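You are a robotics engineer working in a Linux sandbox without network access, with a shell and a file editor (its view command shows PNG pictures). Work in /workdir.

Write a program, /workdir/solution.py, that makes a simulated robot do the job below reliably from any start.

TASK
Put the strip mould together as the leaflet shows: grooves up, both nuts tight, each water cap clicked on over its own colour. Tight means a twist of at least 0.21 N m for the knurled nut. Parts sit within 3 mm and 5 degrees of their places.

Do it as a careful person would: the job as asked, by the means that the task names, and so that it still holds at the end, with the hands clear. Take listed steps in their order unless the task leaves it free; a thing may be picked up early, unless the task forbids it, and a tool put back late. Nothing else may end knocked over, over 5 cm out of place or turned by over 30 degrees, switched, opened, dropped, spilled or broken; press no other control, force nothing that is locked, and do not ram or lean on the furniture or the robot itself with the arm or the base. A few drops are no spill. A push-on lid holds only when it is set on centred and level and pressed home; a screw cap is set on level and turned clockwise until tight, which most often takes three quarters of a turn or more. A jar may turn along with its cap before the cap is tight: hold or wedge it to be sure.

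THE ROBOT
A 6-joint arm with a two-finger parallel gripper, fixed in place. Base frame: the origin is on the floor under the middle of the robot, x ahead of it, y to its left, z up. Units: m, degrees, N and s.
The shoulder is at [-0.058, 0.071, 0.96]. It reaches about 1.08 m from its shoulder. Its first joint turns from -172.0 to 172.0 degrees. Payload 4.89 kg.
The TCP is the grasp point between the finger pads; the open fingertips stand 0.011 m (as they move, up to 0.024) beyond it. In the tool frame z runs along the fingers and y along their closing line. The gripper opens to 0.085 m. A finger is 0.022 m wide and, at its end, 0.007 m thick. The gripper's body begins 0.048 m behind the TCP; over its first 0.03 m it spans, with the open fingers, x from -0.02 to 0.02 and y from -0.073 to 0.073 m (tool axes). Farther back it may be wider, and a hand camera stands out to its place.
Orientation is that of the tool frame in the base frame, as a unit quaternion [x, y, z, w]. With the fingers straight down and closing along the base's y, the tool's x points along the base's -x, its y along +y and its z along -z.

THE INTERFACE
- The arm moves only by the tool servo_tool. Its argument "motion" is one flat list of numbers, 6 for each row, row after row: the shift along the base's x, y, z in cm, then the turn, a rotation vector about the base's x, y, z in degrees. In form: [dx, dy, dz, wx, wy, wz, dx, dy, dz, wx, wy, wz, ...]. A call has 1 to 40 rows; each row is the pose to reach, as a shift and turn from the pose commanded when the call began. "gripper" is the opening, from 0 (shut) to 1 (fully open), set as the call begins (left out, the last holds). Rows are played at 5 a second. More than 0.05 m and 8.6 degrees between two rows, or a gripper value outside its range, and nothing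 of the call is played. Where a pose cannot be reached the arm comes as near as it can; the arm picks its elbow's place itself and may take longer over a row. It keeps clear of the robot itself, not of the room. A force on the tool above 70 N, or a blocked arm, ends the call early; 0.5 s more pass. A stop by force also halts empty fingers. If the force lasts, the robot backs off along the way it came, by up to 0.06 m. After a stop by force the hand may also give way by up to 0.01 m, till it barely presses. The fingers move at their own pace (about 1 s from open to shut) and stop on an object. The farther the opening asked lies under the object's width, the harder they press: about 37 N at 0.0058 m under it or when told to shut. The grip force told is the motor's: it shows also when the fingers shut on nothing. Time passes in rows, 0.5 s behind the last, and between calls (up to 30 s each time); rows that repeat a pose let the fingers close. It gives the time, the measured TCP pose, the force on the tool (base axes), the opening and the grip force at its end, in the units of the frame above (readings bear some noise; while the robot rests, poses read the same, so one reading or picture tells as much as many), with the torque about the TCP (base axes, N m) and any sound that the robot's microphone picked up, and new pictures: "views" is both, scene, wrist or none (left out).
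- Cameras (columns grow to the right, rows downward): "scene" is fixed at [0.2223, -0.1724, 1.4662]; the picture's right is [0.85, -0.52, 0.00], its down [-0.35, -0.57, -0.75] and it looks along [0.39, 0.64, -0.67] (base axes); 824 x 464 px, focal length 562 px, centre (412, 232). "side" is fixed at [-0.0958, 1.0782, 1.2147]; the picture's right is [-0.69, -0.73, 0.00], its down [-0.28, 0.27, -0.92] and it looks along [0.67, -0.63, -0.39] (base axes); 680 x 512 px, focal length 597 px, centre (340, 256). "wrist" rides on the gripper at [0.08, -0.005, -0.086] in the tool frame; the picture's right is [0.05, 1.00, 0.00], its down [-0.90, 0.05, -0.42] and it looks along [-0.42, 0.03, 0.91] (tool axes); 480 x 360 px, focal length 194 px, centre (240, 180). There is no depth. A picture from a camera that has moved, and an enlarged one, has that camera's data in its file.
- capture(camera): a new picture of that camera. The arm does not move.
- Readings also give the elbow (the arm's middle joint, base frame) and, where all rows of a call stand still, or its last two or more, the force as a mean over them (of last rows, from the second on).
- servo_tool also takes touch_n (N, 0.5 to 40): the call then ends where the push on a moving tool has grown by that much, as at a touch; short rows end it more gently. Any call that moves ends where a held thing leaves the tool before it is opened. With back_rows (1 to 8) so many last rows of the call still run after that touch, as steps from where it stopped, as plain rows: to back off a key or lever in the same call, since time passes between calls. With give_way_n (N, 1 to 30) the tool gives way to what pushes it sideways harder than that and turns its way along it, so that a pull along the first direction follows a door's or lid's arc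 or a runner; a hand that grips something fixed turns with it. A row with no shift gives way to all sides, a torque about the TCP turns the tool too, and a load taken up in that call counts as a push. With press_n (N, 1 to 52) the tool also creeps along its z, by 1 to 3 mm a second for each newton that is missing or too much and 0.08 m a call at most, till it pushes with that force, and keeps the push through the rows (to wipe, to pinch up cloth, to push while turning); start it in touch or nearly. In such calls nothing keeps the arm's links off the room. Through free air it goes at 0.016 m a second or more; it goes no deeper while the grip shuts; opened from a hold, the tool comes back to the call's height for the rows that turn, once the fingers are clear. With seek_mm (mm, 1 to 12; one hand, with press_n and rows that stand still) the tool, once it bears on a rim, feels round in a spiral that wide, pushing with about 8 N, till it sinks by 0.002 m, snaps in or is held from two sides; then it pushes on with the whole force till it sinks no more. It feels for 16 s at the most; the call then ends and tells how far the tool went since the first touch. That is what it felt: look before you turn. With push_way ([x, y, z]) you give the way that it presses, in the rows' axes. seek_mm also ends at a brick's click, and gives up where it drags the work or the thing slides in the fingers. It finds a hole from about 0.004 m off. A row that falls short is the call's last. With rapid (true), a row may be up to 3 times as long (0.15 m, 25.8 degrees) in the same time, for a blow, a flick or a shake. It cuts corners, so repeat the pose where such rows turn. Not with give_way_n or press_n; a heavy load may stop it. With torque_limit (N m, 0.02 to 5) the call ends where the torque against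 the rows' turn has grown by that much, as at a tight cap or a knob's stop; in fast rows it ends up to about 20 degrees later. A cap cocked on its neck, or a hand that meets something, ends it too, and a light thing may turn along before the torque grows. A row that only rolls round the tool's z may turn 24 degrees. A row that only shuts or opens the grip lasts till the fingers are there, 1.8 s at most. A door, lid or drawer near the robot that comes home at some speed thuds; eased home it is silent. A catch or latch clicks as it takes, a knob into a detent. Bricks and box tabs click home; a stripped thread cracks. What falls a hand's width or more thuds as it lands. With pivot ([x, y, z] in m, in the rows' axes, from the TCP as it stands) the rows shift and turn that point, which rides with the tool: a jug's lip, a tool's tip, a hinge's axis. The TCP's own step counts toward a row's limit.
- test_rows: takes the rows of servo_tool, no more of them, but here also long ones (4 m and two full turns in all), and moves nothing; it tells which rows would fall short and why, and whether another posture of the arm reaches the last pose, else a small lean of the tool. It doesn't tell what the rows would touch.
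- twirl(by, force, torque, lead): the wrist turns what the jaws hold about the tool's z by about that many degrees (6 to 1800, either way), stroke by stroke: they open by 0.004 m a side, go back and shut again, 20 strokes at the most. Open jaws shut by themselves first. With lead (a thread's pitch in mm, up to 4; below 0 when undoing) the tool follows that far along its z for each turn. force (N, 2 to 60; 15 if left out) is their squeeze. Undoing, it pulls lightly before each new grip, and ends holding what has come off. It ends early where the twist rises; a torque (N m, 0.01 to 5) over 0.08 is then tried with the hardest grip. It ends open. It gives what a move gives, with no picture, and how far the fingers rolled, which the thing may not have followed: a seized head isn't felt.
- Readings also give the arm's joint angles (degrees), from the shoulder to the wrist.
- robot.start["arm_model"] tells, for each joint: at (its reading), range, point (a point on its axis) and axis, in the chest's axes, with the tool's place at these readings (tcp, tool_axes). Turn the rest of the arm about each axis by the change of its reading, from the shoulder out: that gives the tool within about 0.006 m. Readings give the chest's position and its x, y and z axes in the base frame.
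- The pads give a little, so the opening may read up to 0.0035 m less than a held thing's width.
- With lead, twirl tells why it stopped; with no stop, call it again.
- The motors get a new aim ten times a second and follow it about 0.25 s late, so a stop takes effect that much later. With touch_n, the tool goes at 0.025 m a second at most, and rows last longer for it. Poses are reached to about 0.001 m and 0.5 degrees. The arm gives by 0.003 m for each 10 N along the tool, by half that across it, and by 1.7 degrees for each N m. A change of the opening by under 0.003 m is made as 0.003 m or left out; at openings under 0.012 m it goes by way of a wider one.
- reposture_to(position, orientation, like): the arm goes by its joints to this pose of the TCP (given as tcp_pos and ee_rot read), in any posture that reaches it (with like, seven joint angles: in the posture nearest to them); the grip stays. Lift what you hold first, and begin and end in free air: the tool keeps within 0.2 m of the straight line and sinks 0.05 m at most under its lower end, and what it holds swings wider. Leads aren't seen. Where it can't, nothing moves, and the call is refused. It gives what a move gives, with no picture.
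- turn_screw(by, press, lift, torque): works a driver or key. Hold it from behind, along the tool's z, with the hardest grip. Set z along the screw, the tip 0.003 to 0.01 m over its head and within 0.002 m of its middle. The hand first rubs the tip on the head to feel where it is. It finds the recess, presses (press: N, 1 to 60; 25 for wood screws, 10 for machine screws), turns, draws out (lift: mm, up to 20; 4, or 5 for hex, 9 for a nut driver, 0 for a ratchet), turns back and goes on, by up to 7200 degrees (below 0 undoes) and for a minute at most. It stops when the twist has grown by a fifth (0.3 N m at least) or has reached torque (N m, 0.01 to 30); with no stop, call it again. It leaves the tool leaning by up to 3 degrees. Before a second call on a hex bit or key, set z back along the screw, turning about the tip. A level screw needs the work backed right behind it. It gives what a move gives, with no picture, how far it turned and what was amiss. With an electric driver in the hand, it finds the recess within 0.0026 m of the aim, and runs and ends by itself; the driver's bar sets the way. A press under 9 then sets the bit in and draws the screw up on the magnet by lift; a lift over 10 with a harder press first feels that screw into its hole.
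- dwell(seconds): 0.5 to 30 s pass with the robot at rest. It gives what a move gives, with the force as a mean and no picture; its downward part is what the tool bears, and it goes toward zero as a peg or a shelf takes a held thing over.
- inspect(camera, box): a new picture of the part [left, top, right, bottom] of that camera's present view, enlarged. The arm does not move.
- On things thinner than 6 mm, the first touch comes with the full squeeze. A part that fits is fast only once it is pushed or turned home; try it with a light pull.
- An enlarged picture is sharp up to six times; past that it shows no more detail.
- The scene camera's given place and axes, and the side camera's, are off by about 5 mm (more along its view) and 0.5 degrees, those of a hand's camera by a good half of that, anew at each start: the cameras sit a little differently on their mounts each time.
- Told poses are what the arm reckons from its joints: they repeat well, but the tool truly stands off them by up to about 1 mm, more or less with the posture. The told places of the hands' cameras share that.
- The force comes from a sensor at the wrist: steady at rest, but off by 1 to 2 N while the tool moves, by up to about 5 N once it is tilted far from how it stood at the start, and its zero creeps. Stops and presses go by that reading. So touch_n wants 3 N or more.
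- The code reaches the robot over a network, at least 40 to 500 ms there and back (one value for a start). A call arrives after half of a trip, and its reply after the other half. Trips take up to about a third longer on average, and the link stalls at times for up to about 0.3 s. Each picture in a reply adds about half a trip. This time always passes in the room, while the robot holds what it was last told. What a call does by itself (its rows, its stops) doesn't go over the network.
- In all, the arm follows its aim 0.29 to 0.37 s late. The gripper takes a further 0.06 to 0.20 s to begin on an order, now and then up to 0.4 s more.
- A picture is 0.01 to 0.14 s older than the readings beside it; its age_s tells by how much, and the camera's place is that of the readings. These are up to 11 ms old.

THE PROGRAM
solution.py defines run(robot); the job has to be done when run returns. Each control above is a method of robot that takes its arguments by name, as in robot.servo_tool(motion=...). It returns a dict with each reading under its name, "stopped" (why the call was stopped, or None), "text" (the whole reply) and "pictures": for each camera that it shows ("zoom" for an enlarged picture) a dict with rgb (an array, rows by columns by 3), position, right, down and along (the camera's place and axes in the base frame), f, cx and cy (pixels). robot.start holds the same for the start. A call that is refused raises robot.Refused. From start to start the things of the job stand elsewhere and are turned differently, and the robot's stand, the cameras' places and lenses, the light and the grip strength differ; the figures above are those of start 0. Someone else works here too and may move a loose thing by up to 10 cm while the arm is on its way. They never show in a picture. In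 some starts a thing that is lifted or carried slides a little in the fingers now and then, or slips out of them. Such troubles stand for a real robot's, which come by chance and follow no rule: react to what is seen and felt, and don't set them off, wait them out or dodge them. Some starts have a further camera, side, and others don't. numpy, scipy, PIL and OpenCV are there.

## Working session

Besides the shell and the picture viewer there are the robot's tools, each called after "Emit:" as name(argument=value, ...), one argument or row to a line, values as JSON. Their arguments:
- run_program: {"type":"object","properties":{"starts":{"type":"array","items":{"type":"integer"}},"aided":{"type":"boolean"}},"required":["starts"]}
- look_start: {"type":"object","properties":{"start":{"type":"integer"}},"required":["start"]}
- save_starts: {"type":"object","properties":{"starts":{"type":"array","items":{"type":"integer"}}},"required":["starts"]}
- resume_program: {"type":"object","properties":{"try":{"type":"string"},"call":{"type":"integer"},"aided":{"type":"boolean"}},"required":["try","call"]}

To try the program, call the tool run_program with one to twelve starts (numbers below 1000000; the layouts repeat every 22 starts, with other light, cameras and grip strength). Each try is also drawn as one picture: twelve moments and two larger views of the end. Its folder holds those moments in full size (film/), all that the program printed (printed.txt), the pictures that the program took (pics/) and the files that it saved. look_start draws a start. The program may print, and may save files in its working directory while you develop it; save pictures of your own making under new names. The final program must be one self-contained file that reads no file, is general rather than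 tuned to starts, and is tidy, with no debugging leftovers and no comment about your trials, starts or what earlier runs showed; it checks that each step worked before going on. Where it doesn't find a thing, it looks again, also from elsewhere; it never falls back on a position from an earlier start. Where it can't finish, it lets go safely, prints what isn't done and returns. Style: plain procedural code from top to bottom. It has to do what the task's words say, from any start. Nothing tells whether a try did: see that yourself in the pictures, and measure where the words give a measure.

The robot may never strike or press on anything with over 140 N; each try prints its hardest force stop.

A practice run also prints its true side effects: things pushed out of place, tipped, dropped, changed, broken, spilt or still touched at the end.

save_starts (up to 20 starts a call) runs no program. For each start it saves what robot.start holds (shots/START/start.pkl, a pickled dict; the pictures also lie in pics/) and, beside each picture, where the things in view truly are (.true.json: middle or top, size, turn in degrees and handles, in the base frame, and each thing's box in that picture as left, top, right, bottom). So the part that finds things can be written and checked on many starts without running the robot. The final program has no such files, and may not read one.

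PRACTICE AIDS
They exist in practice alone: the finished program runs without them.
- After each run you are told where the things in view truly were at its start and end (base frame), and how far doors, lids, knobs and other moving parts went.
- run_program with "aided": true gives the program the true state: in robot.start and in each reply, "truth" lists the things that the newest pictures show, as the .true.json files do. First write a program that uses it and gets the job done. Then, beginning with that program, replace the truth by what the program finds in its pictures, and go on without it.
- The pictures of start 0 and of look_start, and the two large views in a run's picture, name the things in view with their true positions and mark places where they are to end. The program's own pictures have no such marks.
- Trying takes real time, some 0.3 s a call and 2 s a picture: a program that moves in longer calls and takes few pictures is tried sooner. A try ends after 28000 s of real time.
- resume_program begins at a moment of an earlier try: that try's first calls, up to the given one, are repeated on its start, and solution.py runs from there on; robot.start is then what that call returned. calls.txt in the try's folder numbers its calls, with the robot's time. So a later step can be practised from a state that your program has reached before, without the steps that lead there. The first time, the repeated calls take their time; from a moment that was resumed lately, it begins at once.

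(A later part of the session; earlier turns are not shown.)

```bash
cd /workdir && cat src/20_shapes.py src/40_vision.py
```

```text
# ---------------------------------------------------------------- the kit
# A shape is a list of stacks. A stack's levels are (z, radius) or (z, half x, half y).
# The sizes are nominal; the kit's scale is measured at the start.

def solid(*levels, at=(0, 0)):
    return np.array(at, float), np.array(levels, float), True


def hollow(*levels, at=(0, 0)):
    return np.array(at, float), np.array(levels, float), False


NIPPLES = [(x, -55.9) for x in (-110, -55, 55, 110)]
SHAPES = {
    "base": [solid((0, 152, 55), (8, 152, 55), at=(0, -15)),
             solid((8, 146, 36), (19, 146, 36)),
             hollow((8, 19.35, 7.4), (19, 19.35, 7.4))]
    + [hollow((8, 97.35, 8.4), (19, 97.35, 8.4), at=(0, y)) for y in (-19, 19)]
    + [hollow((8, 7.35, 22.4), (19, 7.35, 22.4), at=(x, 0)) for x in (-109, 109)]
    + [hollow((8, 6.3), (19, 6.3), at=(x, 0)) for x in (-130, 130)]
    + [solid((20, 3.7), (56, 3.8), (57, 3), at=(x, 0)) for x in (-62, 62)]
    + [solid((8, 9.4), (18, 9.4), (18, 4.4), (27.6, 4.4), (30, 3), at=at) for at in NIPPLES],
    "runner block": [solid((0.7, 18, 7), (21.4, 18, 7), (22, 17.4, 6.4)), hollow((20, 2, 7), (22, 2, 7))],
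    "cavity insert": [solid((0.5, 97, 8), (21.6, 97, 8), (22, 96.6, 7.6)),
                      hollow((19.6, 92.5, 3.7), (22, 92.5, 3.7))],
    "end stop": [solid((0, 21, 6), (1, 22, 7), (21, 22, 7), (22, 21, 6))],
    "guide pillar": [solid((0, 4.8), (1.4, 6), (55.6, 6), (57, 4.8))],
    "top plate": [solid((0.7, 146, 28), (11.2, 146, 28), (12, 145.2, 27.2))]
    + [hollow((0.7, r), (11.3, r), (12, r + 0.7), at=(x, 0))
       for x, r in ((-130, 9.45), (-62, 4.6), (0, 6.35), (62, 4.6), (130, 9.45))],
    "guide bush": [solid((0.8, 8.9), (11, 8.9), (11, 12), (19.6, 12)),
                   hollow((0.8, 6.3), (19.6, 6.3))],
    "sprue bush": [solid((1, 6), (11, 6), (11, 11), (20.3, 11), (22, 9.5)),
                   hollow((17.8, 1.5), (22, 4.2))],
    "locating ring": [solid((0, 20), (8.4, 20)), hollow((0, 11.35), (8.4, 11.35))],
    "knurled nut": [solid((0, 9), (5, 9), (5, 14.7), (14.5, 14.7)),
                    hollow((0, 4.35), (14.5, 4.35))],
    "red cap": [solid((0, 8), (16.5, 8), (18, 6.5)), hollow((0, 4.8), (13, 4.8))],
    "rack": [solid((0, 65, 24), (18, 65, 24))]
    + [hollow((4, 7), (18, 7), at=(x, 0)) for x in (-45, 0, 45)],
}
SHAPES["blue cap"] = SHAPES["red cap"]


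def outside(kind, points):
    """Roughly how far points (in the thing's frame) lie outside it; below zero inside."""
    points = points / S.scale
    gap = np.full(points.shape[:-1], np.inf)
    for at, levels, is_solid in SHAPES[kind]:
        x, y, z = points[..., 0] - at[0], points[..., 1] - at[1], points[..., 2]
        half = [np.interp(z, levels[:, 0], size) for size in levels.T[1:]]
        if len(half) == 1:
            d = np.hypot(x, y) - half[0]
        else:
            d = np.maximum(abs(x) - half[0], abs(y) - half[1])
        d = np.maximum(d, np.maximum(levels[0, 0] - z, z - levels[-1, 0]))
        gap = np.minimum(gap, d) if is_solid else np.maximum(gap, -d)
    return gap * S.scale


def edges(kind, step, eye=None):
    """Points and directions along a thing's edges, and along its outline seen from eye."""
    def count(length):  # the short edges of a long thing are sampled more densely
        return int(max(length, np.sqrt(length * SHAPES[kind][0][1][0, 1] * 1.5)) / step)

    points, ways = [], []
    for at, levels, is_solid in SHAPES[kind]:
        lines, tall = [], np.flatnonzero(np.diff(levels[:, 0]) > 3)
        if levels.shape[1] == 2:
            for z, r in levels:
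                a = np.linspace(0, 2 * np.pi, max(6, count(2 * np.pi * r)), endpoint=False)
                points.append(np.c_[at[0] + r * np.cos(a), at[1] + r * np.sin(a), 0 * a + z])
                ways.append(np.c_[-np.sin(a), np.cos(a), 0 * a])
            if is_solid and eye is not None:
                z, r = levels.T
                to_eye = eye[:2] / S.scale - at
                spread = np.arccos(np.minimum(1, r / (norm(to_eye) + 1e-9)))
                for a in np.radians(heading(to_eye)) + np.array([spread, -spread]):
                    q = np.c_[at[0] + r * np.cos(a), at[1] + r * np.sin(a), z]
                    lines += [(q[i], q[i + 1]) for i in tall]
        else:
            q = np.array([[[at[0] + i * a, at[1] + j * b, z]
                           for i, j in ((1, 1), (-1, 1), (-1, -1), (1, -1))] for z, a, b in levels])
            lines += [(ring[k], ring[k - 1]) for ring in q for k in range(4)]
            lines += [(q[i, k], q[i + 1, k]) for i in tall for k in range(4)]
        for a, b in lines:
            n = count(norm(b - a))
            points.append(a + (b - a) * ((np.arange(n) + 0.5) / max(n, 1))[:, None])
            ways.append(np.tile(unit(b - a), (n, 1)))
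    return np.vstack(points) * S.scale, np.vstack(ways)


def corners(kind):
    """The corners of the box round a thing, in its own frame."""
    points = edges(kind, 2)[0]
    return np.array(list(product(*zip(points.min(0), points.max(0)))))


def middle(kind):
    return corners(kind).mean(0)


def extent(kind):
    return np.ptp(corners(kind), axis=0)


def is_long(kind):
    return extent(kind).max() > 100


def is_round(kind, T=np.eye(4)):
    """Whether the thing, lying so, looks the same from all sides."""
    return SHAPES[kind][0][1].shape[1] == 2 and abs(T[2, 2]) > 0.99


def resting(kind, T):
    """The thing turned as in T, standing on the plane z = 0 with its middle over the origin."""
    turn = pose(*-T[:3, 3]) @ T
    foot = 0 if T[2, 2] > 0.99 else apply(turn, edges(kind, 2)[0])[:, 2].min()
    return pose(*-apply(turn, middle(kind))[:2], -foot) @ turn


def settled(kind, T):
    """The thing at T, tipped about its middle by the least turn that lays it level."""
    up = T[2, :3]
    level = [unit(up * keep) for keep in ([(1, 1, 0), (0, 0, 1)] if is_round(kind) else np.eye(3))]
    turn = Rotation.align_vectors([up], [max(level, key=lambda way: way @ up)])[0]
    return T @ twist(np.r_[middle(kind), turn.as_rotvec(degrees=True)]) @ pose(*-middle(kind))


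def is_flat(kind, T):
    """Whether the thing lies level on the bench itself."""
    return np.allclose(T[2], raised(resting(kind, settled(kind, T)), S.table)[2], atol=0.01)


def scenery(without=None):
    return [(thing.kind, thing.pose) for thing in S.things if thing is not without]


def add_thing(kind, T):
    S.things.append(SimpleNamespace(kind=kind, pose=T, fitted=kind == "base", astray=False))
    return S.things[-1]


def things(kind):
    return [thing for thing in S.things if thing.kind == kind]


# ---------------------------------------------------------------- pictures

def as_view(picture, on_hand):
    camera = pose(*np.array(picture["position"]) * 1000)
    axes = np.c_[picture["right"], picture["down"], picture["along"]]
    camera[:3, :3] = Rotation.from_matrix(axes).as_matrix()
    return SimpleNamespace(rgb=picture["rgb"], told=camera, f=picture["f"],
                           centre=np.array([picture["cx"], picture["cy"]]) - 0.5,
                           hand=S.hand if on_hand else None, width=S.width)


def camera_of(view):
    return view.told if view.hand is None else view.told @ S.camera_error


def project(view, points):
    q = apply(inv(camera_of(view)), points)
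    return view.centre + view.f * q[..., :2] / np.maximum(q[..., 2:], 1e-3)


def rays(view, pixels):
    flat = (np.asarray(pixels, float) - view.centre) / view.f
    return np.concatenate([flat, np.ones_like(flat[..., :1])], -1) @ camera_of(view)[:3, :3].T


def pixels_per_mm(view, point):
    return view.f / max(apply(inv(camera_of(view)), point)[2], 30)


def in_picture(view, pixels, margin=3):
    return ((pixels > margin) & (pixels < np.array(view.rgb.shape[1::-1]) - 1 - margin)).all(-1)


def sample(image, pixels):
    """Interpolated values of an image at an array of pixels."""
    flat = pixels.reshape(-1, 2).astype(np.float32)
    padded = np.resize(flat, (-(-len(flat) // 1000), 1000, 2))
    values = cv2.remap(image, padded, None, cv2.INTER_LINEAR, borderMode=cv2.BORDER_REPLICATE)
    return values.reshape(-1, *image.shape[2:])[:len(flat)].reshape(*pixels.shape[:-1], *image.shape[2:])


def joined(tiles, axis):
    """Pictures set side by side, their exposures matched along the seams."""
    whole = tiles[0].astype(np.float32)
    for tile in tiles[1:]:
        gain = np.median((whole.take([-2, -1], axis).sum((axis, 2)) + 6)
                         / (tile.take([0, 1], axis).sum((axis, 2)) + 6))
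        whole = np.concatenate([whole, tile * np.float32(gain)], axis)
    return whole


def mosaic(camera, zoom, low, high):
    """One enlarged picture, put together from as many tiles as cover the box low..high."""
    size = np.array(S.robot.start["pictures"][camera]["rgb"].shape[1::-1])
    tile = (size / zoom).astype(int)
    low, high = np.clip(low, 0, size), np.clip(high, 0, size)
    count = np.clip(np.ceil((high - low) / tile), 1, int(zoom)).astype(int)
    origin = np.clip((low + high - count * tile) // 2, 0, size - count * tile).astype(int)
    tiles = [[S.robot.inspect(camera=camera, box=np.r_[origin + tile * (i, j),
                                                       origin + tile * (i + 1, j + 1)].tolist())
              ["pictures"]["zoom"] for i in range(count[0])] for j in range(count[1])]
    view = as_view(tiles[0][0], camera == "wrist")
    rows = [joined([tile["rgb"] for tile in row], 1) for row in tiles]
    view.rgb = joined(rows, 0).round().clip(0, 255).astype(np.uint8)
    dev_view(view)  #dev
    return view


def look(points, tiles=1):
    """The sharpest wrist picture of these points that takes no more than so many tiles."""
    S.lens.told = S.hand @ S.mount
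    size = np.array(S.lens.rgb.shape[1::-1])
    pixels = np.clip(project(S.lens, points), 0, size)
    low, high = pixels.min(0) - 3, pixels.max(0) + 3
    for zoom in (6, 5, 4, 3, 2, 1.5, 1):
        count = np.ceil(np.minimum(high - low, size) * zoom / size)
        if count.prod() <= tiles and count.max() <= zoom:
            return mosaic("wrist", zoom, low, high)


def hidden(view, points):
    """Which points the gripper or the leaflet hides."""
    eye = camera_of(view)[:3, 3]
    covered = np.zeros(len(points), bool)
    if view.hand is not None:
        balls = hand_balls(view.width)[:-2]
        centres = apply(view.hand, balls[:, :3]) - eye
        along = unit(points - eye) @ centres.T
        nearest = np.clip(along, 0, norm(points - eye, axis=1)[:, None])
        covered |= ((centres ** 2).sum(1) - 2 * along * nearest + nearest ** 2 < (balls[:, 3] + 1) ** 2).any(1)
    for leaflet in things("leaflet"):
        a, b = apply(inv(leaflet.pose), eye), apply(inv(leaflet.pose), points)
        crossing = a + (b - a) * a[1] / (a[1] - b[:, 1:2] + 1e-9)
        covered |= (a[1] * b[:, 1] < 0) & (outside("leaflet", crossing) < 5)
    return covered


def visible_edges(kind, T, view, others=(), step=1.0):
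    """The thing's edge points and directions (own frame) that show in the view."""
    eye = camera_of(view)[:3, 3]
    points, ways = edges(kind, step, apply(inv(T), eye))
    world = apply(T, points)
    keep = in_picture(view, project(view, world)) & (outside(kind, points) < 0.1)
    keep &= ~hidden(view, world)
    for other, place in [(kind, T), *others]:
        if keep.any() and norm(place[:3, 3] - world[keep], axis=1).min() < 260:
            sight = (world[keep, None] + unit(eye - world[keep])[:, None]
                     * np.geomspace(0.4, 90, 30)[:, None])
            keep[keep] = outside(other, apply(inv(place), sight)).min(1) > -0.08
    return points[keep], ways[keep]


def edge_normals(view, points, ways):
    pixels = project(view, points)
    tangents = unit(project(view, points + 0.1 * ways) - pixels)
    return pixels, tangents[..., ::-1] * [1, -1]


def edges_across(view, pixels, normals, reach):
    """Where the picture has edges along each normal (in pixels), and how clear they are."""
    across = np.arange(-reach - 2, reach + 3)
    grid = (pixels[:, None, None] + normals[:, None, None] * across[:, None, None]
            + (normals[:, ::-1] * [1, -1])[:, None, None] * np.arange(-2, 3)[:, None])
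    profile = ndimage.gaussian_filter1d(sample(view.rgb, grid).mean(2), 0.6, axis=1)
    slope = norm(profile[:, 2:] - profile[:, :-2], axis=2)
    before, here, after = slope[:, :-2], slope[:, 1:-1], slope[:, 2:]
    peak = (here > before) & (here >= after)
    peak &= here > 0.3 * ndimage.maximum_filter1d(here, 7, axis=1)
    offset = across[2:-2] + peak * 0.5 * (before - after) / np.minimum(before - 2 * here + after, -1e-6)
    return offset, peak * here ** 2 / (here ** 2 + 8 ** 2)


def fit(kind, T, views, freedom, others=(), blur=2.0, axes=np.eye(3)):
    """Refine a thing's pose so that its edges lie on those in the views.

    freedom: how far it may shift along and turn about the given axes (0 holds it).
    Returns the pose and the share of its edges that are borne out.
    """
    freedom = np.array(freedom, float)
    free = np.flatnonzero(freedom)
    pivot = pose(*apply(T, middle(kind)))
    pivot[:3, :3] = axes
    local = inv(pivot) @ T
    step = np.clip(extent(kind).max() / 150, 0.7, 2.0)
    x, score, seen = np.zeros(6), 0.0, []
    blurs = [b for b in (4, 2, 1, 0.5, 0.25) if b <= blur] + [0.15]
    for round_, spread in enumerate(blurs):
        T = pivot @ twist(x) @ local
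        if round_ in (0, len(blurs) - 2):
            seen = [(view, *visible_edges(kind, T, view, others, step)) for view in views]
            seen = [entry for entry in seen if len(entry[1]) >= 12]
        if not seen:
            return T, 0.0
        terms = []
        for view, points, ways in seen:
            world = apply(T, points)
            sigma = max(0.7, spread * pixels_per_mm(view, world.mean(0)))
            pixels, normals = edge_normals(view, world, ways @ T[:3, :3].T)
            moves = [project(view, apply(pivot @ twist(x + 0.01 * np.eye(6)[i]) @ local, points))
                     for i in free]
            slopes = ((np.array(moves) - pixels) * normals).sum(2).T / 0.01
            terms.append((*edges_across(view, pixels, normals, int(2.5 * sigma) + 3), slopes, sigma))
        dx = np.zeros(len(free))
        for _ in range(8):
            A = np.diag(1 / freedom[free] ** 2)
            b = -A @ (x[free] + dx)
            support = []
            for offset, clearness, slopes, sigma in terms:
                miss = offset - (slopes @ dx)[:, None]
                pull = clearness * np.exp(-0.5 * (miss / sigma) ** 2)
                total = pull.sum(1)
                weight = total / (total + 0.3) / sigma ** 2
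                A += slopes.T @ (slopes * weight[:, None])
                b += slopes.T @ (weight * (pull * miss).sum(1) / (total + 1e-9))
                support.append(pull.max(1))
            dx += np.linalg.solve(A, b)
        x[free] += dx
        score = np.concatenate(support).mean()
    return pivot @ twist(x) @ local, score


def edge_field(view, low, high, shrink):
    """Edge directions (as doubled angles, length up to 1) in a box of the picture."""
    crop = view.rgb[low[1]:high[1], low[0]:high[0]].astype(np.float32)
    crop = 100 * np.log(cv2.GaussianBlur(crop, (0, 0), max(0.8, 0.25 * shrink)) + 20)
    gx, gy = cv2.Sobel(crop, -1, 1, 0) / 4, cv2.Sobel(crop, -1, 0, 1) / 4
    xx, xy, yy = (gx * gx).sum(2), (gx * gy).sum(2), (gy * gy).sum(2)
    field = np.dstack([xx - yy, 2 * xy]) / (xx + yy + 6 ** 2)[..., None]
    return cv2.GaussianBlur(field, (0, 0), max(0.5, 0.5 * shrink))


def matches(kind, guesses, views, reach, step, others=(), ways=np.eye(3)[:2]):
    """Each guess, shifted along the ways by up to reach to where it matches best, with its score."""
    ticks = np.arange(-round(reach / step), round(reach / step) + 1) * step
    shifts = np.array(list(product(ticks, repeat=len(ways)))) @ ways
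    extremes = np.array(list(product(ticks[[0, -1]], repeat=len(ways)))) @ ways
    spacing = np.clip(extent(kind).max() / 40, 2, 8)
    sums, counts = np.zeros((len(guesses), len(shifts))), np.full((len(guesses), 1), 10.0)
    for view in views:
        around = project(view, np.vstack([apply(T, corners(kind)) for T in guesses])[:, None] + extremes)
        size = view.rgb.shape[1::-1]
        low = np.clip(around.min((0, 1)) - 8, 0, size).astype(int)
        high = np.clip(around.max((0, 1)) + 8, 0, size).astype(int)
        if (high - low).min() < 8:
            continue
        field = edge_field(view, low, high, step * pixels_per_mm(view, guesses[0][:3, 3]))
        field[[0, -1]] = field[:, [0, -1]] = 0
        for i, T in enumerate(guesses):
            points, along = visible_edges(kind, T, view, others, spacing)
            if len(points):
                world = apply(T, points)
                nx, ny = edge_normals(view, world, along @ T[:3, :3].T)[1].T
                found = sample(field, project(view, world + shifts[:, None]) - low)
                sums[i] += (found * np.c_[nx * nx - ny * ny, 2 * nx * ny]).sum((1, 2))
                counts[i] += len(points)
    return [(pose(*shifts[scores.argmax()]) @ T, scores.max()) for T, scores in zip(guesses, sums / counts)]


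def search(*details):
    """The best of the matches."""
    return max(matches(*details), key=lambda match: match[1])


def hues(rgb, grey):
    """Log ratios of red to green and of green to blue; grey is the picture's neutral tint."""
    r, g, b = np.moveaxis(np.log((rgb + 8.0) / grey), -1, 0)
    return r - g, g - b


def colour_masks(rgb, grey):
    """Which pixels have which of the kit's colours."""
    warm, yellow = hues(rgb, grey)
    return {"red": (warm > 0.4) & (yellow < 0.45 * warm),
            "blue": (warm + yellow < -0.45) & (yellow < -0.2),
            "copper": (warm > 0.28) & (yellow > 0.45 * warm) & (yellow < 2.2 * warm),
            "brass": (yellow > 0.35) & (yellow > 1.7 * warm),
            "wood": (warm > 0.1) & (yellow > 0.2),
            "plain": (abs(warm) < 0.28) & (abs(yellow) < 0.35)}


def tint(view):
    grey = np.median(view.rgb[:view.rgb.shape[0] * 2 // 3:4, ::4].reshape(-1, 3), axis=0) + 8.0
    return np.sqrt(grey / grey.mean())
```

```bash
cd /workdir && cat src/50_base.py src/60_survey.py
```

```text
# ---------------------------------------------------------------- finding the mould

def spot_base(view):
    """The mould's pose in one picture, guessed from its red collars and proved by its edges."""
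    warm, yellow = hues(cv2.GaussianBlur(view.rgb, (0, 0), 0.8), tint(view))
    red = ((warm > 0.3) & (yellow < 0.6 * warm)).astype(np.uint8)
    red = cv2.morphologyEx(red, cv2.MORPH_CLOSE, np.ones((3, 3)))
    boxes = cv2.connectedComponentsWithStats(red)[2][1:]
    boxes = sorted((box for box in boxes if box[4] >= 12), key=lambda box: -box[4])[:30]
    eye = camera_of(view)[:3, 3]
    blue = [(x, y, 8) for x in (-140, -83, -33, 33, 83, 140) for y in (-63, -52)]
    blue += [(x, y, 16) for x in (-85, -35, 35, 85) for y in (-19, 19)]
    grey = [(x, y, 20) for x in (-138, -124, 124, 138) for y in (-22, 22)]
    grey += [(-38, 0, 20), (38, 0, 20), (-12, -54, 8), (12, -54, 8)]
    blueness = -(warm + yellow).astype(np.float32)
    guesses = []
    for one, two in permutations(boxes, 2):
        a, b = rays(view, [box[:2] + box[2:4] / 2 - 0.5 for box in (one, two)])
        if max(a[2], b[2]) > -0.1:
            continue
        a, b = a / -a[2], b / -b[2]
        for (x1, y), (x2, _) in combinations(NIPPLES, 2):
            collar = eye + a * S.scale * (x2 - x1) / (norm(b - a) + 1e-9)
            if 12 < max(one[2:4]) / pixels_per_mm(view, collar) < 34:
                T = pose(*collar, yaw=heading(b - a)) @ pose(*-S.scale * np.array([x1, y, 15]))
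                on_blue, on_grey = (sample(blueness, project(view, apply(T, S.scale * np.array(p))))
                                    for p in (blue, grey))
                guesses.append((np.clip(on_blue[:, None] - on_grey, -0.3, 0.3).mean(), T))
    best, best_score = None, 0.42
    for contrast, T in sorted(guesses, key=lambda guess: -guess[0])[:3]:
        if contrast > 0.19:
            T, score = fit("base", T, [view], [30, 30, 30, 0, 0, 5], blur=4)
            dev('spot', contrast, score, T[:3, 3].round())  #dev
            if score > best_score:
                best, best_score = T, score
    return best


def within_reach(T, spare=10):
    """The pose, drawn toward the robot until the arm reaches it with so much to spare."""
    inward = np.r_[unit((S.shoulder - T[:3, 3])[:2]), 0]
    for _ in range(60):
        if slack(T) > spare:
            break
        near = norm(forearm_end(T) - S.shoulder) < 400
        T = pose(*inward * (-10 if near else 10)) @ T
    return T


def find_base():
    """Sight the mould from two places; where the sight lines meet tells its size."""
    size = S.robot.start["pictures"]["scene"]["rgb"].shape[1::-1]
    height = S.hand[2, 3] + 60
    view = mosaic("scene", 2, (0, 0), size)
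    first = spot_base(view)
    for bearing in (20, -20, 55, -55):
        if first is None:
            T = hand_down(apply(pose(*S.shoulder[:2], height, yaw=bearing), [430, 0, 0]), bearing, 10)
            slide(raised(S.aim, height - S.aim[2, 3]))
            play(swing(S.aim, T) + [T])
            view = mosaic("wrist", 2, (0, 0), S.lens.rgb.shape[1::-1])
            first = spot_base(view)
    if first is None:
        raise Trouble("the mould is not to be seen")
    first_eye = camera_of(view)[:3, 3]
    for aside in (0, 150, -150):
        T = first @ hand_down([aside, -110, max(270, S.aim[2, 3] - first[2, 3])], 90)
        T = within_reach(T)
        slide(raised(S.aim, T[2, 3] - S.aim[2, 3]), width=85)
        play(swing(S.aim, T) + [T])
        view = mosaic("wrist", 2, (0, 0), S.lens.rgb.shape[1::-1])
        second, eye = spot_base(view), camera_of(view)[:3, 3]
        if second is not None and norm(eye - first_eye) > 100:
            apart = (second[:3, 3] - eye) - (first[:3, 3] - first_eye)
            S.scale = (first_eye - eye) @ apart / (apart @ apart)
            S.base = pose(*eye + S.scale * (second[:3, 3] - eye), yaw=heading(second[:, 0]))
            dev('base', S.scale, S.base[:3, 3], heading(S.base[:, 0]))  #dev
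            return
    raise Trouble("the mould is not to be seen from the hand")


def adjust(sightings, touched=None):
    """The mould's pose and size and the camera's seat that explain all the sightings."""
    marks = np.array([(x, y, z) for x in (-130, -45, 45, 130) for y, z in ((-56, 18), (25, 19))])

    def take(x):
        S.base, S.scale, S.camera_error = pose(*x[:3], yaw=x[3]), x[4], twist(x[5:])

    def misses(x):
        take(x)
        terms = [x[5:] / [30, 30, 30, 4, 4, 4]]
        for view, in_camera in sightings:
            seen = apply(in_camera, marks)
            pixels = view.centre + view.f * seen[:, :2] / seen[:, 2:]
            miss = project(view, apply(S.base, marks * S.scale)) - pixels
            terms.append((miss * seen[:, 2:] / view.f)[in_picture(view, pixels)].ravel())
        if touched is not None:
            terms.append([10 * (x[2] + 20 * S.scale - touched)])
        return np.concatenate(terms)

    start = np.r_[S.base[:3, 3], heading(S.base[:, 0]), S.scale, change(np.eye(4), S.camera_error)]
    result = least_squares(misses, start, loss="soft_l1", f_scale=0.3, x_scale="jac")
    take(result.x)
    dev('adjust', result.x.round(3), 'rms', np.sqrt((result.fun[6:] ** 2).mean()).round(3))  #dev


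def calibrate():
    """Look at the mould from several sides and touch it, to learn how the camera sits."""
    sightings = []
    for x, y, z, yaw in ((0, -40, 200, 90), (0, -45, 110, 90), (0, -55, 125, 35),
                         (0, -55, 125, 145), (-70, -60, 130, 100), (70, -60, 130, 80)):
        T = within_reach(S.base @ hand_down([x, y, z], yaw))
        play(swing(S.aim, T) + [T] * 2)
        view = look(apply(S.base, corners("base")), tiles=4)
        guess = search("base", [S.base], [view], 10, 1.5)[0]
        T, score = fit("base", guess, [view], [10, 10, 20, 1, 1, 2], blur=4)
        dev('calib', round(score, 2), change(S.base, T).round(2))  #dev
        if score > 0.4:
            in_camera = inv(camera_of(view)) @ T
            in_camera[:3, 3] /= S.scale
            sightings.append((view, in_camera))
        if len(sightings) >= 2:
            adjust(sightings)
    if len(sightings) < 4:
        raise Trouble("the mould is not seen clearly enough")
    on_land = S.base @ hand_down(np.array([38, 0, 20]) * S.scale + [0, 0, tip_length(0)], 90)
    slide(raised(on_land, 70), width=0, rest=3)
    slide(raised(on_land, 14))
    if slide(raised(on_land, -14), step=2, touch_n=4):
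        raise Trouble("the mould is not felt where it is seen")
    slide(raised(S.aim, -1.2), rest=2)
    adjust(sightings, S.hand[2, 3] - tip_length(0))
    S.table, S.bench = S.base[2, 3], S.base @ pose(-40)
    add_thing("base", S.base)
    slide(raised(on_land, 70))


def begin(robot):
    S.__dict__.clear()
    S.robot, S.skins, S.held, S.handled = robot, {}, None, None
    S.clicked, S.steady, S.in_vain = False, 1, 0
    S.things, S.first_views, S.failed, S.steps = [], [], [], []
    note(robot.start)
    read_arm(robot.start)
    S.aim = S.hand.copy()
    S.scale, S.camera_error = 1.0, np.eye(4)
    S.lens = as_view(robot.start["pictures"]["wrist"], True)
    S.mount = inv(S.hand) @ S.lens.told


# ---------------------------------------------------------------- finding the parts

CELL = 2.0  # of the bench map
COLOUR = {"top plate": "light", "rack": "wood", "cavity insert": "copper",
          "red cap": "red", "blue cap": "blue", "guide bush": "brass", "runner block": "brass",
          "locating ring": "plain", "knurled nut": "plain", "end stop": "plain",
          "sprue bush": "plain", "guide pillar": "plain"}
KIT = {"top plate": 1, "cavity insert": 2, "rack": 1, "red cap": 2, "blue cap": 2, "guide bush": 2,
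       "runner block": 1, "locating ring": 1, "knurled nut": 2, "sprue bush": 1, "end stop": 2,
       "guide pillar": 2}


def cells(shape=(400, 610)):
    """Offsets from the middle of a map with so many cells, at the height where it cuts things."""
    y, x = (np.indices(shape) - (np.array(shape)[:, None, None] - 1) / 2) * CELL
    return np.dstack([x, y, 0 * x + 7])


def bench_maps(views):
    """For each colour, and for bare bench: in what share of the views each cell shows it."""
    grid = apply(S.bench, cells())
    sums, total = {}, 1e-9
    for view in views:
        pixels = project(view, grid)
        covered = hidden(view, grid[::4, ::4].reshape(-1, 3)).reshape(grid[::4, ::4, 0].shape)
        covered = cv2.resize(cv2.dilate(covered.astype(np.uint8), None), grid.shape[1::-1]) > 0
        seen = in_picture(view, pixels) & ~covered
        weight = seen / norm(grid - camera_of(view)[:3, 3], axis=2) ** 2 * 1e5
        rgb = sample(cv2.GaussianBlur(view.rgb, (0, 0), 0.8), pixels).astype(np.float32)
        middle_of_bench = seen & (norm((cells()[..., :2] - (0, -80)) / (2, 1), axis=2) < 220)
        if middle_of_bench.sum() < 500:
            continue
        plain = np.median(rgb[middle_of_bench], axis=0) + 8
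        tone = np.log((rgb + 8) / plain)
        for tolerance in (0.3, 0.16, 0.12):
            bare = (abs(tone.mean(2)) < tolerance) & (np.ptp(tone, axis=2) < 0.1) & seen
            spread = cv2.blur(np.dstack([tone * bare[..., None], bare]), (41, 41))
            tone -= spread[..., :3] / (spread[..., 3:] + 0.02)
        masks = colour_masks(rgb, np.sqrt(plain / plain.mean()))
        masks = {name: mask & ~bare for name, mask in masks.items()}
        masks.update(bare=bare, light=masks["plain"] & (tone.mean(2) > -0.1))
        for name, mask in masks.items():
            sums[name] = sums.get(name, 0) + weight * mask
        total = total + weight
    return {name: (value / total).astype(np.float32) for name, value in sums.items()}


def footprint(kind, T, shape, margin=0.0):
    """The cells of a map of that shape which the thing covers; T is from the map's middle."""
    outline = apply(T, edges(kind, 3)[0])[:, :2] / CELL + (np.array(shape[::-1]) - 1) / 2
    mask = np.zeros(shape, np.uint8)
    cv2.fillConvexPoly(mask, cv2.convexHull((outline * 16).astype(np.int32)), 1, shift=4)
    return ndimage.distance_transform_edt(mask == 0) * CELL <= margin


def prospects(kind, rest, maps):
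    """Where the map, outside the known things, looks most like the thing in this resting position."""
    card = apply(inv(things("leaflet")[0].pose) @ S.bench, cells())
    allowed = (abs(card[..., 0]) > extent("leaflet")[0] / 2 - 10) | (card[..., 1] < 0)
    for other, T in scenery():
        allowed &= ~footprint(other, inv(S.bench) @ T, allowed.shape, 3)
    colour_map = maps[COLOUR[kind]] * allowed
    size = norm(np.ptp(apply(rest, corners(kind)), axis=0)[:2])
    shape = (int(size / CELL / 2) * 2 + 15,) * 2
    yaws = [0] if is_round(kind, rest) else np.arange(-90, 90, np.clip(600 / size, 3, 15))
    matches = []
    for yaw in yaws:
        inner, near, outer = (footprint(kind, pose(yaw=yaw) @ rest, shape, margin) for margin in (1, 5, 11))
        rim = outer & ~near
        matches.append(cv2.filter2D(colour_map ** 1.5, -1, inner / inner.sum() - rim / rim.sum()))
    apart = np.zeros_like(allowed)
    for level in (0.3, 0.5, 0.7, 0.9):
        _, patches, boxes, _ = cv2.connectedComponentsWithStats((colour_map > level).astype(np.uint8))
        apart |= ((boxes[:, 2:4].max(1) < size + 100) & (boxes[:, 4] > 0.2 * inner.sum()))[patches]
    best = np.max(matches, axis=0) * allowed * ndimage.binary_dilation(apart, iterations=8)
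    best_yaw, found = np.argmax(matches, axis=0), []
    while len(found) < 60 and best.max() > 0.15:
        i, j = np.unravel_index(best.argmax(), best.shape)
        T = pose(*cells()[i, j, :2], yaw=yaws[best_yaw[i, j]]) @ rest
        found.append((best[i, j], S.bench @ T))
        best[footprint(kind, T, best.shape, 8)] = 0
    return found


def nearest_views(views, point, count):
    seeing = [view for view in views if in_picture(view, project(view, point), 10)
              and not hidden(view, point[None])[0]]
    return sorted(seeing, key=lambda view: norm(camera_of(view)[:3, 3] - point))[:count]


def turned(kind, T, swing_of_ends, count):
    """Guesses at a pose, turned a little either way."""
    most = 0 if is_round(kind, T) else min(60, np.degrees(2 * swing_of_ends / extent(kind).max()))
    pivot = pose(*apply(T, middle(kind)))
    return [pivot @ pose(yaw=turn) @ inv(pivot) @ T for turn in np.unique(np.linspace(-most, most, count))]


def admit(kind, rated, views):
    """Take the best rated poses, in plain sight and clear of known things, for the lacking parts."""
    for _, T in sorted(rated, key=lambda entry: -entry[0]):
        centre = apply(T, middle(kind))
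        apart = all(norm(centre - apply(U, middle(other))) > 12 and outside(other, apply(inv(U), centre)) > 3
                    for other, U in scenery())
        if lacking(kind) and apart and len(nearest_views(views, centre, 2)) == 2:
            add_thing(kind, T)


def find_upright(kind, views, maps):
    """Find the lacking things of a kind that stand on the bench."""
    rough, rated = [], []
    for match, T in prospects(kind, resting(kind, pose()), maps):
        near = nearest_views(views, apply(T, middle(kind)), 4)
        T, score = search(kind, turned(kind, T, 18, 11), near[:3], 7.5, 1.5)
        rough.append((score + 0.1 * match, match, T, near))
    for _, match, T, near in sorted(rough, key=lambda entry: -entry[0])[:lacking(kind) + 6]:
        T = search(kind, turned(kind, T, 3, 7), near, 2, 1)[0]
        T, score = fit(kind, T, near, [3, 3, 0, 0, 0, 0 if is_round(kind) else 5], scenery(), 1)
        dev(kind, match, score, (inv(S.bench) @ T)[:2, 3].round())  #dev
        if score > 0.33:
            rated.append((score + 0.3 * match, T))
    admit(kind, rated, views)


def is_on_bench(points, margin):
    """Whether points lie within the ground where things stood at first, or that near to it."""
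    ground = Delaunay([T[:2, 3] + step for _, T in S.first_scenery for step in product((-margin, margin), repeat=2)])
    return ground.find_simplex(points[..., :2]) >= 0


def read_map(image, points):
    return sample(image, apply(inv(S.bench), points)[..., :2] / CELL + (np.array(image.shape[::-1]) - 1) / 2)


def find_leaflet(light):
    """The leaflet leans back from its bright lower edge, behind the mould."""
    def brightness(T, x, y):
        return read_map(light, apply(T, np.c_[x, 0 * x + y, 0 * x]))

    x = np.arange(-150, 151, 10)
    T = max((S.base @ pose(0, y, 6, yaw) for y in range(45, 220, 2) for yaw in range(-30, 31)),
            key=lambda T: (brightness(T, x, 4) + brightness(T, x, 12) - 2 * brightness(T, x, -4)).sum())
    x = np.arange(-400, 400)
    run = np.cumsum(np.max([brightness(T, x, y) for y in (3, 6)], axis=0) - brightness(T, x, -5) - 0.3)
    gain = np.where(abs(x - x[:, None] - 430) < 70, run - run[:, None], -np.inf)
    left, right = x[list(np.unravel_index(gain.argmax(), gain.shape))]
    half = (right - left) / 2 / S.scale  # the model widens upward, where it is less certain
    SHAPES["leaflet"] = [solid((0, half + 1, 2), (1.5 * half, half + 8, 7), at=(0, 2))]
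    add_thing("leaflet", T @ pose((left + right) / 2, roll=-25))


def survey():
    """Look the bench over from above; after a look in vain, from somewhat other places."""
    spread, ahead = [(1, 0), (1.25, 35), (0.8, -35)][S.in_vain % 3]
    views = []
    if things("leaflet"):
        travel(within_reach(raised(before_leaflet(S.aim), S.table + 200 - S.aim[2, 3])))
    slide(within_reach(raised(S.aim, S.table + 280 - S.aim[2, 3])), width=85)
    for x, y in ((330, 30), (330, -170), (110, -170), (-110, -170), (-330, -170), (-330, 30), (0, -30)):
        T = within_reach(S.bench @ hand_down([40 + x * spread, y + ahead, 280], 90))
        play(swing(S.aim, T) + [T])
        views.append(mosaic("wrist", 3, (0, 0), S.lens.rgb.shape[1::-1]))
    return views


def move_base(T):
    """Take T as the mould's pose; what is fitted to it goes along."""
    for thing in S.things:
        if thing.fitted:
            thing.pose = T @ inv(S.base) @ thing.pose
    S.base = T


def follow_base(views):
    """Make sure where the mould stands."""
    views = nearest_views(views, S.base[:3, 3], 3)
    on_it = [(thing.kind, inv(S.base) @ thing.pose) for thing in S.things[1:] if thing.fitted]
    for most, reach, step in ((1, 4, 1), (40, 130, 5)):
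        guesses = [S.base @ pose(yaw=yaw) for yaw in np.linspace(-most, most, most + 3)]
        T = search("base", guesses, views, reach, step)[0]
        T = search("base", turned("base", T, 4, 7), views, 5, 1)[0]
        T, score = fit("base", T, views, [3, 3, 0, 0, 0, 2], [(kind, T @ U) for kind, U in on_it], 1)
        dev('follow base', score, change(S.base, T))  #dev
        if score > 0.35:
            return move_base(T)
    raise Trouble("the mould is not found again")


def find_pillars(views):
    """Find the lacking pillars in the rack's holes."""
    rated = []
    for rack, x in product(things("rack"), (-45, 0, 45)):
        T = rack.pose @ pose(x * S.scale, 0, 4 * S.scale)
        near, others = nearest_views(views, T[:3, 3], 4), [("rack", rack.pose)]
        T = search("guide pillar", [T], near, 3, 1, others)[0]
        T, score = fit("guide pillar", T, near, [3, 3, 0, 0, 0, 0], others, 1)
        dev('pillar', x, score)  #dev
        if score > 0.33:
            rated.append((score, T))
    admit("guide pillar", rated, views)


def lacking(kind):
    return KIT[kind] - len(things(kind))


def lies_still(thing, views):
    near = nearest_views(views, apply(thing.pose, middle(thing.kind)), 4)
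    freedom = [1, 1, 0, 0, 0, 0 if is_round(thing.kind, thing.pose) else 2]
    T, score = fit(thing.kind, thing.pose, near, freedom, scenery(thing), 1)
    dev('still', thing.kind, score, change(thing.pose, T).round(1))  #dev
    return score > 0.33 and not differing([(thing.kind, T)], scenery())


def find_clutter(maps):
    """Points on whatever else lies about."""
    known = np.zeros(maps["bare"].shape, bool)
    for kind, T in scenery():
        known |= footprint(kind, inv(S.bench) @ T, known.shape, 45 if kind == "leaflet" else 12)
    rest = ndimage.binary_opening((maps["bare"] < 0.15) & ~known, iterations=2)
    _, patches, boxes, _ = cv2.connectedComponentsWithStats(rest.astype(np.uint8))
    small = (boxes[:, 2:4].max(1) * CELL < 250)[patches] & ndimage.binary_erosion(rest)
    return np.vstack([apply(raised(S.bench, z), cells()[small]) for z in (-3, 5, 13)])


def take_stock(views):
    """Find the mould, the leaflet, the loose parts and the clutter."""
    follow_base(views)
    if not things("leaflet"):
        find_leaflet(bench_maps(views)["light"])
    maps = bench_maps(views)
    S.things = [thing for thing in S.things if thing.fitted or thing.kind == "leaflet"
                or thing is not S.handled and lies_still(thing, views)]
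    for kind in KIT:
        if kind == "guide pillar":
            find_pillars(views)
        for _ in range(lacking(kind) if S.first_views and kind != "rack" else 0):
            find_stray(kind, views)
        if lacking(kind):
            find_upright(kind, views, maps)
    if not S.first_views:
        S.first_views, S.first_scenery = views, scenery()
    S.clutter = find_clutter(maps)
    S.in_vain = S.in_vain + 1 if any(lacking(kind) for kind in KIT) else 0
    dev('STOCK lacking', {kind: lacking(kind) for kind in KIT if lacking(kind)}, [(t.kind, round(t.pose[2, 2], 1)) for t in S.things[2:] if t.pose[2, 2] < 0.99 and t.kind != 'leaflet'])  #dev
```

```bash
cd /workdir && cat build.sh final.sh dev/devhooks.py dev/resume.py dev/e12.py dev/e13.py dev/cases.py dev/rebuild.py dev/off.py; ls dev tools; ls runs | tail -40
```

```text
#!/bin/sh
# build.sh [extra dev file]
cd /workdir && (cat src/[1-9]0*.py; echo; echo; cat dev/devhooks.py $1) > solution.py && python3 -m py_compile solution.py
#!/bin/sh
cd /workdir && cat src/[1-9]0*.py | grep -v '#dev$' | python3 -c "
import sys, re
sys.stdout.write(re.sub(r'\n{4,}', '\n\n\n', sys.stdin.read()).rstrip() + '\n')" > solution.py && python3 -m py_compile solution.py
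import os, pickle, time, traceback, sys
np.set_printoptions(suppress=True, precision=2, linewidth=200)
DEV = SimpleNamespace(n=0, t0=time.time(), moves=True, save=True, log=None)
def devlog(*a):
    if DEV.log is None: DEV.log = open('dev.log', 'a')
    print(*a, file=DEV.log, flush=True)
def dev(*a):
    devlog('  ', *[round(float(x), 3) if isinstance(x, (float, np.floating)) else x for x in a])
STD = ('clock', 'tcp_pos', 'ee_rot', 'wrist_force', 'torque', 'width', 'grip_force', 'joint angles', 'elbow', 'chest position', 'chest axes', 'mean force', "joints allow a turn about the tool's z of")
def dev_move(batch, options):
    r = S.reply
    extra = [l[:220] for l in r['text'].split('\n') if l.split(':')[0] not in STD]
    B = inv(S.base) if hasattr(S, 'base') else np.eye(4)
    devlog('      mv t=%.0f n=%d' % (r['clock'], len(batch)), {k: (round(v, 3) if isinstance(v, float) else v) for k, v in options.items()}, 'p', (B @ S.hand)[:3, 3].round(1), 'err', change(B @ batch[-1], B @ S.hand).round(2), 'F', (B[:3, :3] @ S.force).round(1), 'T', (B[:3, :3] @ r['torque']).round(2), 'w %.1f g %.0f' % (S.width, r['grip_force']), *extra)
def dev_view(view):
    DEV.n += 1
    view.n = DEV.n
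    if DEV.save:
        d = dict(vars(view)); d['rgb'] = cv2.imencode('.jpg', view.rgb, [cv2.IMWRITE_JPEG_QUALITY, 97, cv2.IMWRITE_JPEG_SAMPLING_FACTOR, cv2.IMWRITE_JPEG_SAMPLING_FACTOR_444])[1]
        d['state'] = dev_state()
        with open('views.pkl', 'ab') as f: pickle.dump(d, f)
    devlog('      view', DEV.n, view.rgb.shape[:2], 'f', round(view.f), 'real %.0f' % (time.time() - DEV.t0))
def dev_state():
    return {k: v for k, v in vars(S).items() if k not in ('robot', 'lens', 'reply', 'views', 'clutter', 'bare', 'tree', 'first_views', 'skins')}

def dev_save(name):
    with open(name, 'wb') as f: pickle.dump(({k: v for k, v in vars(S).items() if k not in ('robot', 'reply', 'first_views')}, SHAPES), f)
def dev_load(robot, name):
    d, sh = pickle.load(open(name, 'rb'))
    S.__dict__.update(d); SHAPES.update(sh); S.robot = robot; note(robot.start)
def dev_stocked():
    if not os.path.exists("stock.pkl"): dev_save('stock.pkl')
    S.steps = [s for s in S.steps if not (DEV.skip_nuts and s[0] == 'knurled nut')]
DEV.skip_nuts = False
def dev_resume(robot, folder, n):
    dev_load(robot, folder + '/stock.pkl')
    with open(folder + '/views.pkl', 'rb') as f:
        while True:
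            d = pickle.load(f)
            if d['n'] == n: break
    S.__dict__.update(d['state']); note(robot.start); S.skins = {}; robot.start['pictures']['wrist'] = {'rgb': S.lens.rgb}
def dev_resume(robot, folder, n):
    dev_load(robot, folder + '/stock.pkl')
    with open(folder + '/views.pkl', 'rb') as f:
        while True:
            d = pickle.load(f)
            if d['n'] == n: break
    S.__dict__.update(d['state']); note(robot.start); S.skins = {}; robot.start['pictures']['wrist'] = {'rgb': S.lens.rgb}
def run(robot):
    dev_resume(robot, '/workdir/runs/020_start26', 73)
    S.aim = S.hand.copy(); S.failed = []
    put_in(*open_steps()[0])
def run(robot):
    begin(robot); find_base(); calibrate()
    views = survey(); take_stock(views); S.steps = read_steps(views); dev_stocked()
    rng = np.random.default_rng(int(S.scale * 1e6))
    late = int(open('/workdir/cache/late.txt').read().count(str(round(robot.start['tcp_pos'][0], 2)))) if 0 else rng.random() < 0.5
    xs = list(rng.permutation([-125, -42, 42, 125]))
    def on_mould(): return apply(S.base, [xs.pop() + rng.uniform(-12, 12), rng.uniform(-68, 15), 0])
    def on(kind, x, y): return apply(things(kind)[0].pose, [x + rng.uniform(-20, 20), rng.uniform(-y, y), 0])
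    if late:
        for kind, place in S.steps:
            if kind in ('cavity insert', 'guide pillar', 'top plate'):
                try: put_in(kind, place)
                except Trouble as t: print(t); return
        drops = [(kind, on_mould()) for kind in rng.permutation(['guide bush', 'sprue bush', 'locating ring', 'knurled nut', 'red cap', 'blue cap'])[:4]]
        drops.append((rng.choice(['guide bush', 'knurled nut', 'red cap']), on('rack', 0, 28)))
    else:
        drops = [(kind, on_mould()) for kind in ('runner block', 'end stop', 'guide pillar')]
        drops += [('end stop', on('top plate', 90, 32)), ('cavity insert', on('top plate', -90, 30))]
    for kind, at in drops:
        kind = str(kind)
        options = [(ease(H, w + 12, tree) - w / 15, th, H, w) for th in things(kind) if not th.fitted for tree in [obstacles(th)] for H, w in grips(kind, th.pose)]
        e, thing, H, w = max(options, key=lambda g: g[0])
        if e == -np.inf: print('skip', kind); continue
        try:
            pick(thing, H, w); S.failed = []
            T = pose(*at[:2], S.table, heading(thing.pose[:, 0])); tree = obstacles(thing)
            T = raised(T, 90)
            while tree.query(apply(T, edges(kind, 4)[0]))[0].min() > 14 and T[2, 3] > S.table + 27 and clearance([T @ inv(S.grip)], w + 30, tree) > 12: T = raised(T, -2)
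            travel(T @ inv(S.grip))
            goal = pose(*S.base[:3, 1] * 10 + [0, 0, 5]) @ S.aim
            play(line(S.aim, goal, 4) + [goal] * 5, width=S.width + 25)
            S.held = None; S.things = [t for t in S.things if t is not thing]; S.dropped_at = at[:2]; S.dropped = kind, T
            S.clutter = np.vstack([S.clutter, apply(raised(T, -10), edges(kind, 4)[0])])
            slide(within_reach(raised(goal, 70)), rest=1)
            survey()
            print(kind, (inv(S.base) @ T)[:3, 3].round())
        except Trouble as t:
            print(kind, t); get_clear()
def case(run, i):
    """set S as at the i-th survey of the run; returns its views"""
    run = '/workdir/runs/' + run
    vs = {}
    with open(run + '/views.pkl', 'rb') as f:
        while True:
            try: d = pickle.load(f)
            except EOFError: break
            vs[d['n']] = d
    ns = [n for n in sorted(vs) if abs(vs[n]['centre'] - (719.5, 539.5)).max() < 1 and vs[n]['width'] > 80 and vs[n]['hand'] is not None and len(vs[n]['rgb']) > 250000]
    def get(n):
        d = dict(vs[n]); d['rgb'] = cv2.imdecode(d['rgb'], 1); return SimpleNamespace(**d)
    if len(ns) < 7 * i + 7: return None
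    d, sh = pickle.load(open(run + '/stock.pkl', 'rb'))
    S.__dict__.clear(); S.__dict__.update(d); SHAPES['leaflet'] = sh['leaflet']
    first = scenery()
    views = [get(n) for n in ns[7 * i:7 * i + 7]]
    S.__dict__.update(views[0].state); S.skins = {}
    S.first_views, S.first_scenery = [get(n) for n in ns[:7]], first
    return views
def assume_fitted(n, lost):
    """rebuilt runs: the first n steps are done"""
    S.things = [t for t in S.things if t.kind not in [k for k, _ in S.steps[:n]] + [lost]]
    for kind, place in S.steps[:n]: add_thing(kind, S.base @ place); S.things[-1].fitted = True
"""make views.pkl/stock.pkl-like data (cache/re_K.pkl) from the tiles of a final-build run"""
exec(open('dev/off.py').read())
import tiles
run = sys.argv[1]; k = int(run.split('start')[-1])
G = tiles.groups(run); order = sorted(G)
st = pickle.load(open(f'shots/{k}/start.pkl', 'rb')); st.setdefault('text', '')
begin(SimpleNamespace(start=st))
def view_at(n, width=85):
    rows = tiles.rows_of(G[n]); S.width = width
    v = as_view(rows[0][0], n > 4)
    if n > 4: S.hand = v.hand = v.told @ inv(S.mount)
    v.rgb = joined([joined([t['rgb'] for t in r], 1) for r in rows], 0).round().clip(0, 255).astype(np.uint8); v.n = n
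    for r in rows:
        for t in r: del t['rgb']
    return v
it = iter(order)
def mosaic(*a): return view_at(next(it))
def look(*a, **k): return view_at(next(it))
def play(poses, width=None, **o): S.aim = poses[-1]; return 'touch_n' not in o
_adjust = adjust
Z = {81: (772, 776, 754, 753, 749, 748, 751, 752), 82: (766, 770, 749, 748, 744, 743, 746, 747), 84: (771, 775, 752, 751, 747, 745, 748, 750), 85: (774, 778, 755, 754, 750, 748, 752, 753), 87: (768, 771, 751, 750, 746, 745, 747, 749)}
def adjust(s, touched=None):
    if touched is not None:
        t = np.array(Z[k]) - S.scale * np.array([28.75, 32.5, 11, 10, 6, 4.5, 7.5, 9]); print(t); touched = t.mean() + 20 * S.scale
    _adjust(s, touched)
find_base(); calibrate(); views = survey(); take_stock(views); S.steps = read_steps(views); S.held = None
dev_save(run + '/stock.pkl')
with open(run + '/views.pkl', 'wb') as f:
    for n in order:
        if n > int(sys.argv[2]): break
        v = view_at(n, 85 if len(G[n]) == 9 else 26)
        d = dict(vars(v)); d['rgb'] = cv2.imencode('.jpg', v.rgb, [cv2.IMWRITE_JPEG_QUALITY, 97, cv2.IMWRITE_JPEG_SAMPLING_FACTOR, cv2.IMWRITE_JPEG_SAMPLING_FACTOR_444])[1]
        d['state'] = dev_state(); pickle.dump(d, f)
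"""offline harness: exec(open('dev/off.py').read())"""
import os; os.environ["OMP_NUM_THREADS"] = os.environ["OPENBLAS_NUM_THREADS"] = "1"
import glob, sys, pickle, json
sys.path.insert(0, '/workdir/tools')
from views import load_views
import util
for _f in sorted(glob.glob('/workdir/src/[1-9]*.py')):
    exec(compile(open(_f).read(), _f, 'exec'))
exec(open('/workdir/dev/devhooks.py').read())
def devlog(*a): print(*a)
def restore(run, upto=None):
    k = int(run.split('start')[-1])
    vs = load_views(run)
    v = vs[-1] if upto is None else [v for v in vs if v.n == upto][0]
    S.__dict__.clear(); S.__dict__.update(v.state)
    if glob.glob(run + '/stock.pkl'): SHAPES['leaflet'] = pickle.load(open(run + '/stock.pkl', 'rb'))[1]['leaflet']
    return k, {v.n: v for v in vs}
def true_things(k):
    out = []
    for t in util.truth(k % 22):
        out.append((t['name'], np.array(t['centre']) * 1000, t))
    return out
def overlay(view, things, scale=1.0, crop=None):
    im = view.rgb[..., ::-1].copy()
    im = cv2.resize(im, None, fx=scale, fy=scale, interpolation=cv2.INTER_CUBIC)
    for kind, T in things:
        p, w = visible_edges(kind, T, view, [], 1.5)
        for u in (project(view, apply(T, p)) + 0.5) * scale - 0.5:
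            cv2.circle(im, tuple((u * 16).round().astype(int)), 6, (0, 255, 0), -1, cv2.LINE_AA, 4)
    return im
def crop_overlay(view, kind, T, size=600, extra=(), margin=12, draw=True):
    px = project(view, apply(T, corners(kind)))
    c = (px.min(0) + px.max(0)) / 2; h = np.ptp(px, axis=0).max() / 2 + margin
    s = size / (2 * h)
    M = np.array([[s, 0, -(c[0] - h) * s], [0, s, -(c[1] - h) * s]])
    im = cv2.warpAffine(view.rgb[..., ::-1].copy(), M, (size, size), flags=cv2.INTER_CUBIC)
    if draw:
      for kk, TT in [(kind, T), *extra]:
        p, w = visible_edges(kk, TT, view, [o for o in [(kind, T), *extra] if o[1] is not TT], max(0.7, 7 / (s * pixels_per_mm(view, T[:3, 3]))))
        for u in project(view, apply(TT, p)) * s + M[:, 2]:
            if abs(u).max() < 2000: cv2.circle(im, tuple((u * 16).round().astype(int)), 8, (0, 255, 0), -1, cv2.LINE_AA, 4)
    cv2.putText(im, str(getattr(view, 'n', '')), (3, 14), 0, 0.5, (0, 255, 255))
    return im
def sheet(ims, cols, out='/tmp/a.png'):
    ims = list(ims)
    while len(ims) % cols: ims.append(0 * ims[0])
    cv2.imwrite(out, np.vstack([np.hstack(ims[i:i + cols]) for i in range(0, len(ims), cols)]))
def surveys_of(vs):
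    ns = [n for n in sorted(vs) if vs[n].rgb.shape[:2] == (1080, 1440)]
    return [[vs[n] for n in ns[i:i + 7]] for i in range(0, len(ns) - 6, 7)]
def use_state(view):
    S.__dict__.clear(); S.__dict__.update(pickle.loads(pickle.dumps(view.state))); S.skins = {}; S.ground = []
def events(run_):
    out = []; n = 0
    for l in open(run_ + '/dev.log'):
        w = l.split()
        if w and w[0] == 'view': n = int(w[1])
        if w and w[0] in ('there', 'load', 'seated'): out.append((w[0], ' '.join(w[1:3]), n))
        if w and w[0] == 'base' and n > 5: out.append(('base', 'base', n))
    return out
def subject(view, kind):
    use_state(view)
    th = S.held or min(things(kind), key=lambda t: norm(t.pose[:3, 3] - apply(S.hand, [0, 0, 50])))
    return th, (S.hand @ S.grip if S.held else th.pose)
dev:
cal0.pkl
cases.py
devhooks.py
e1.py
e10.py
e11.py
e12.py
e13.py
e2.py
e3.py
e4.py
e5.py
e6.py
e7.py
e8.py
e9.py
explib.py
geo.py
m1.py
m2.py
mkstock.py
nonuts.py
off.py
plot.py
rebuild.py
resume.py
t1.py
t10.py
t11.py
t12.py
t13.py
t14.py
t15.py
t16.py
t17.py
t18.py
t19.py
t2.py
t20.py
t21.py
t22.py
t23.py
t24.py
t3.py
t4.py
t5.py
t6.py
t7.py
t8.py
t9.py

tools:
ed.py
lg.sh
mont.py
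mv.sh
stats.py
tiles.py
util.py
views.py
020_start43
020_start52
020_start56
020_start59
021_start30
022_start30
023_start30
024_start30
025_start30
026_start26
027_start66
027_start68
027_start69
027_start71
027_start72
027_start73
027_start74
027_start75
027_start77
027_start79
028_start0
028_start10
028_start12
028_start13
028_start16
028_start20
028_start21
028_start3
028_start4
028_start9
029_start80
029_start81
029_start82
029_start83
029_start84
029_start85
029_start86
029_start87
029_start88
029_start89
```

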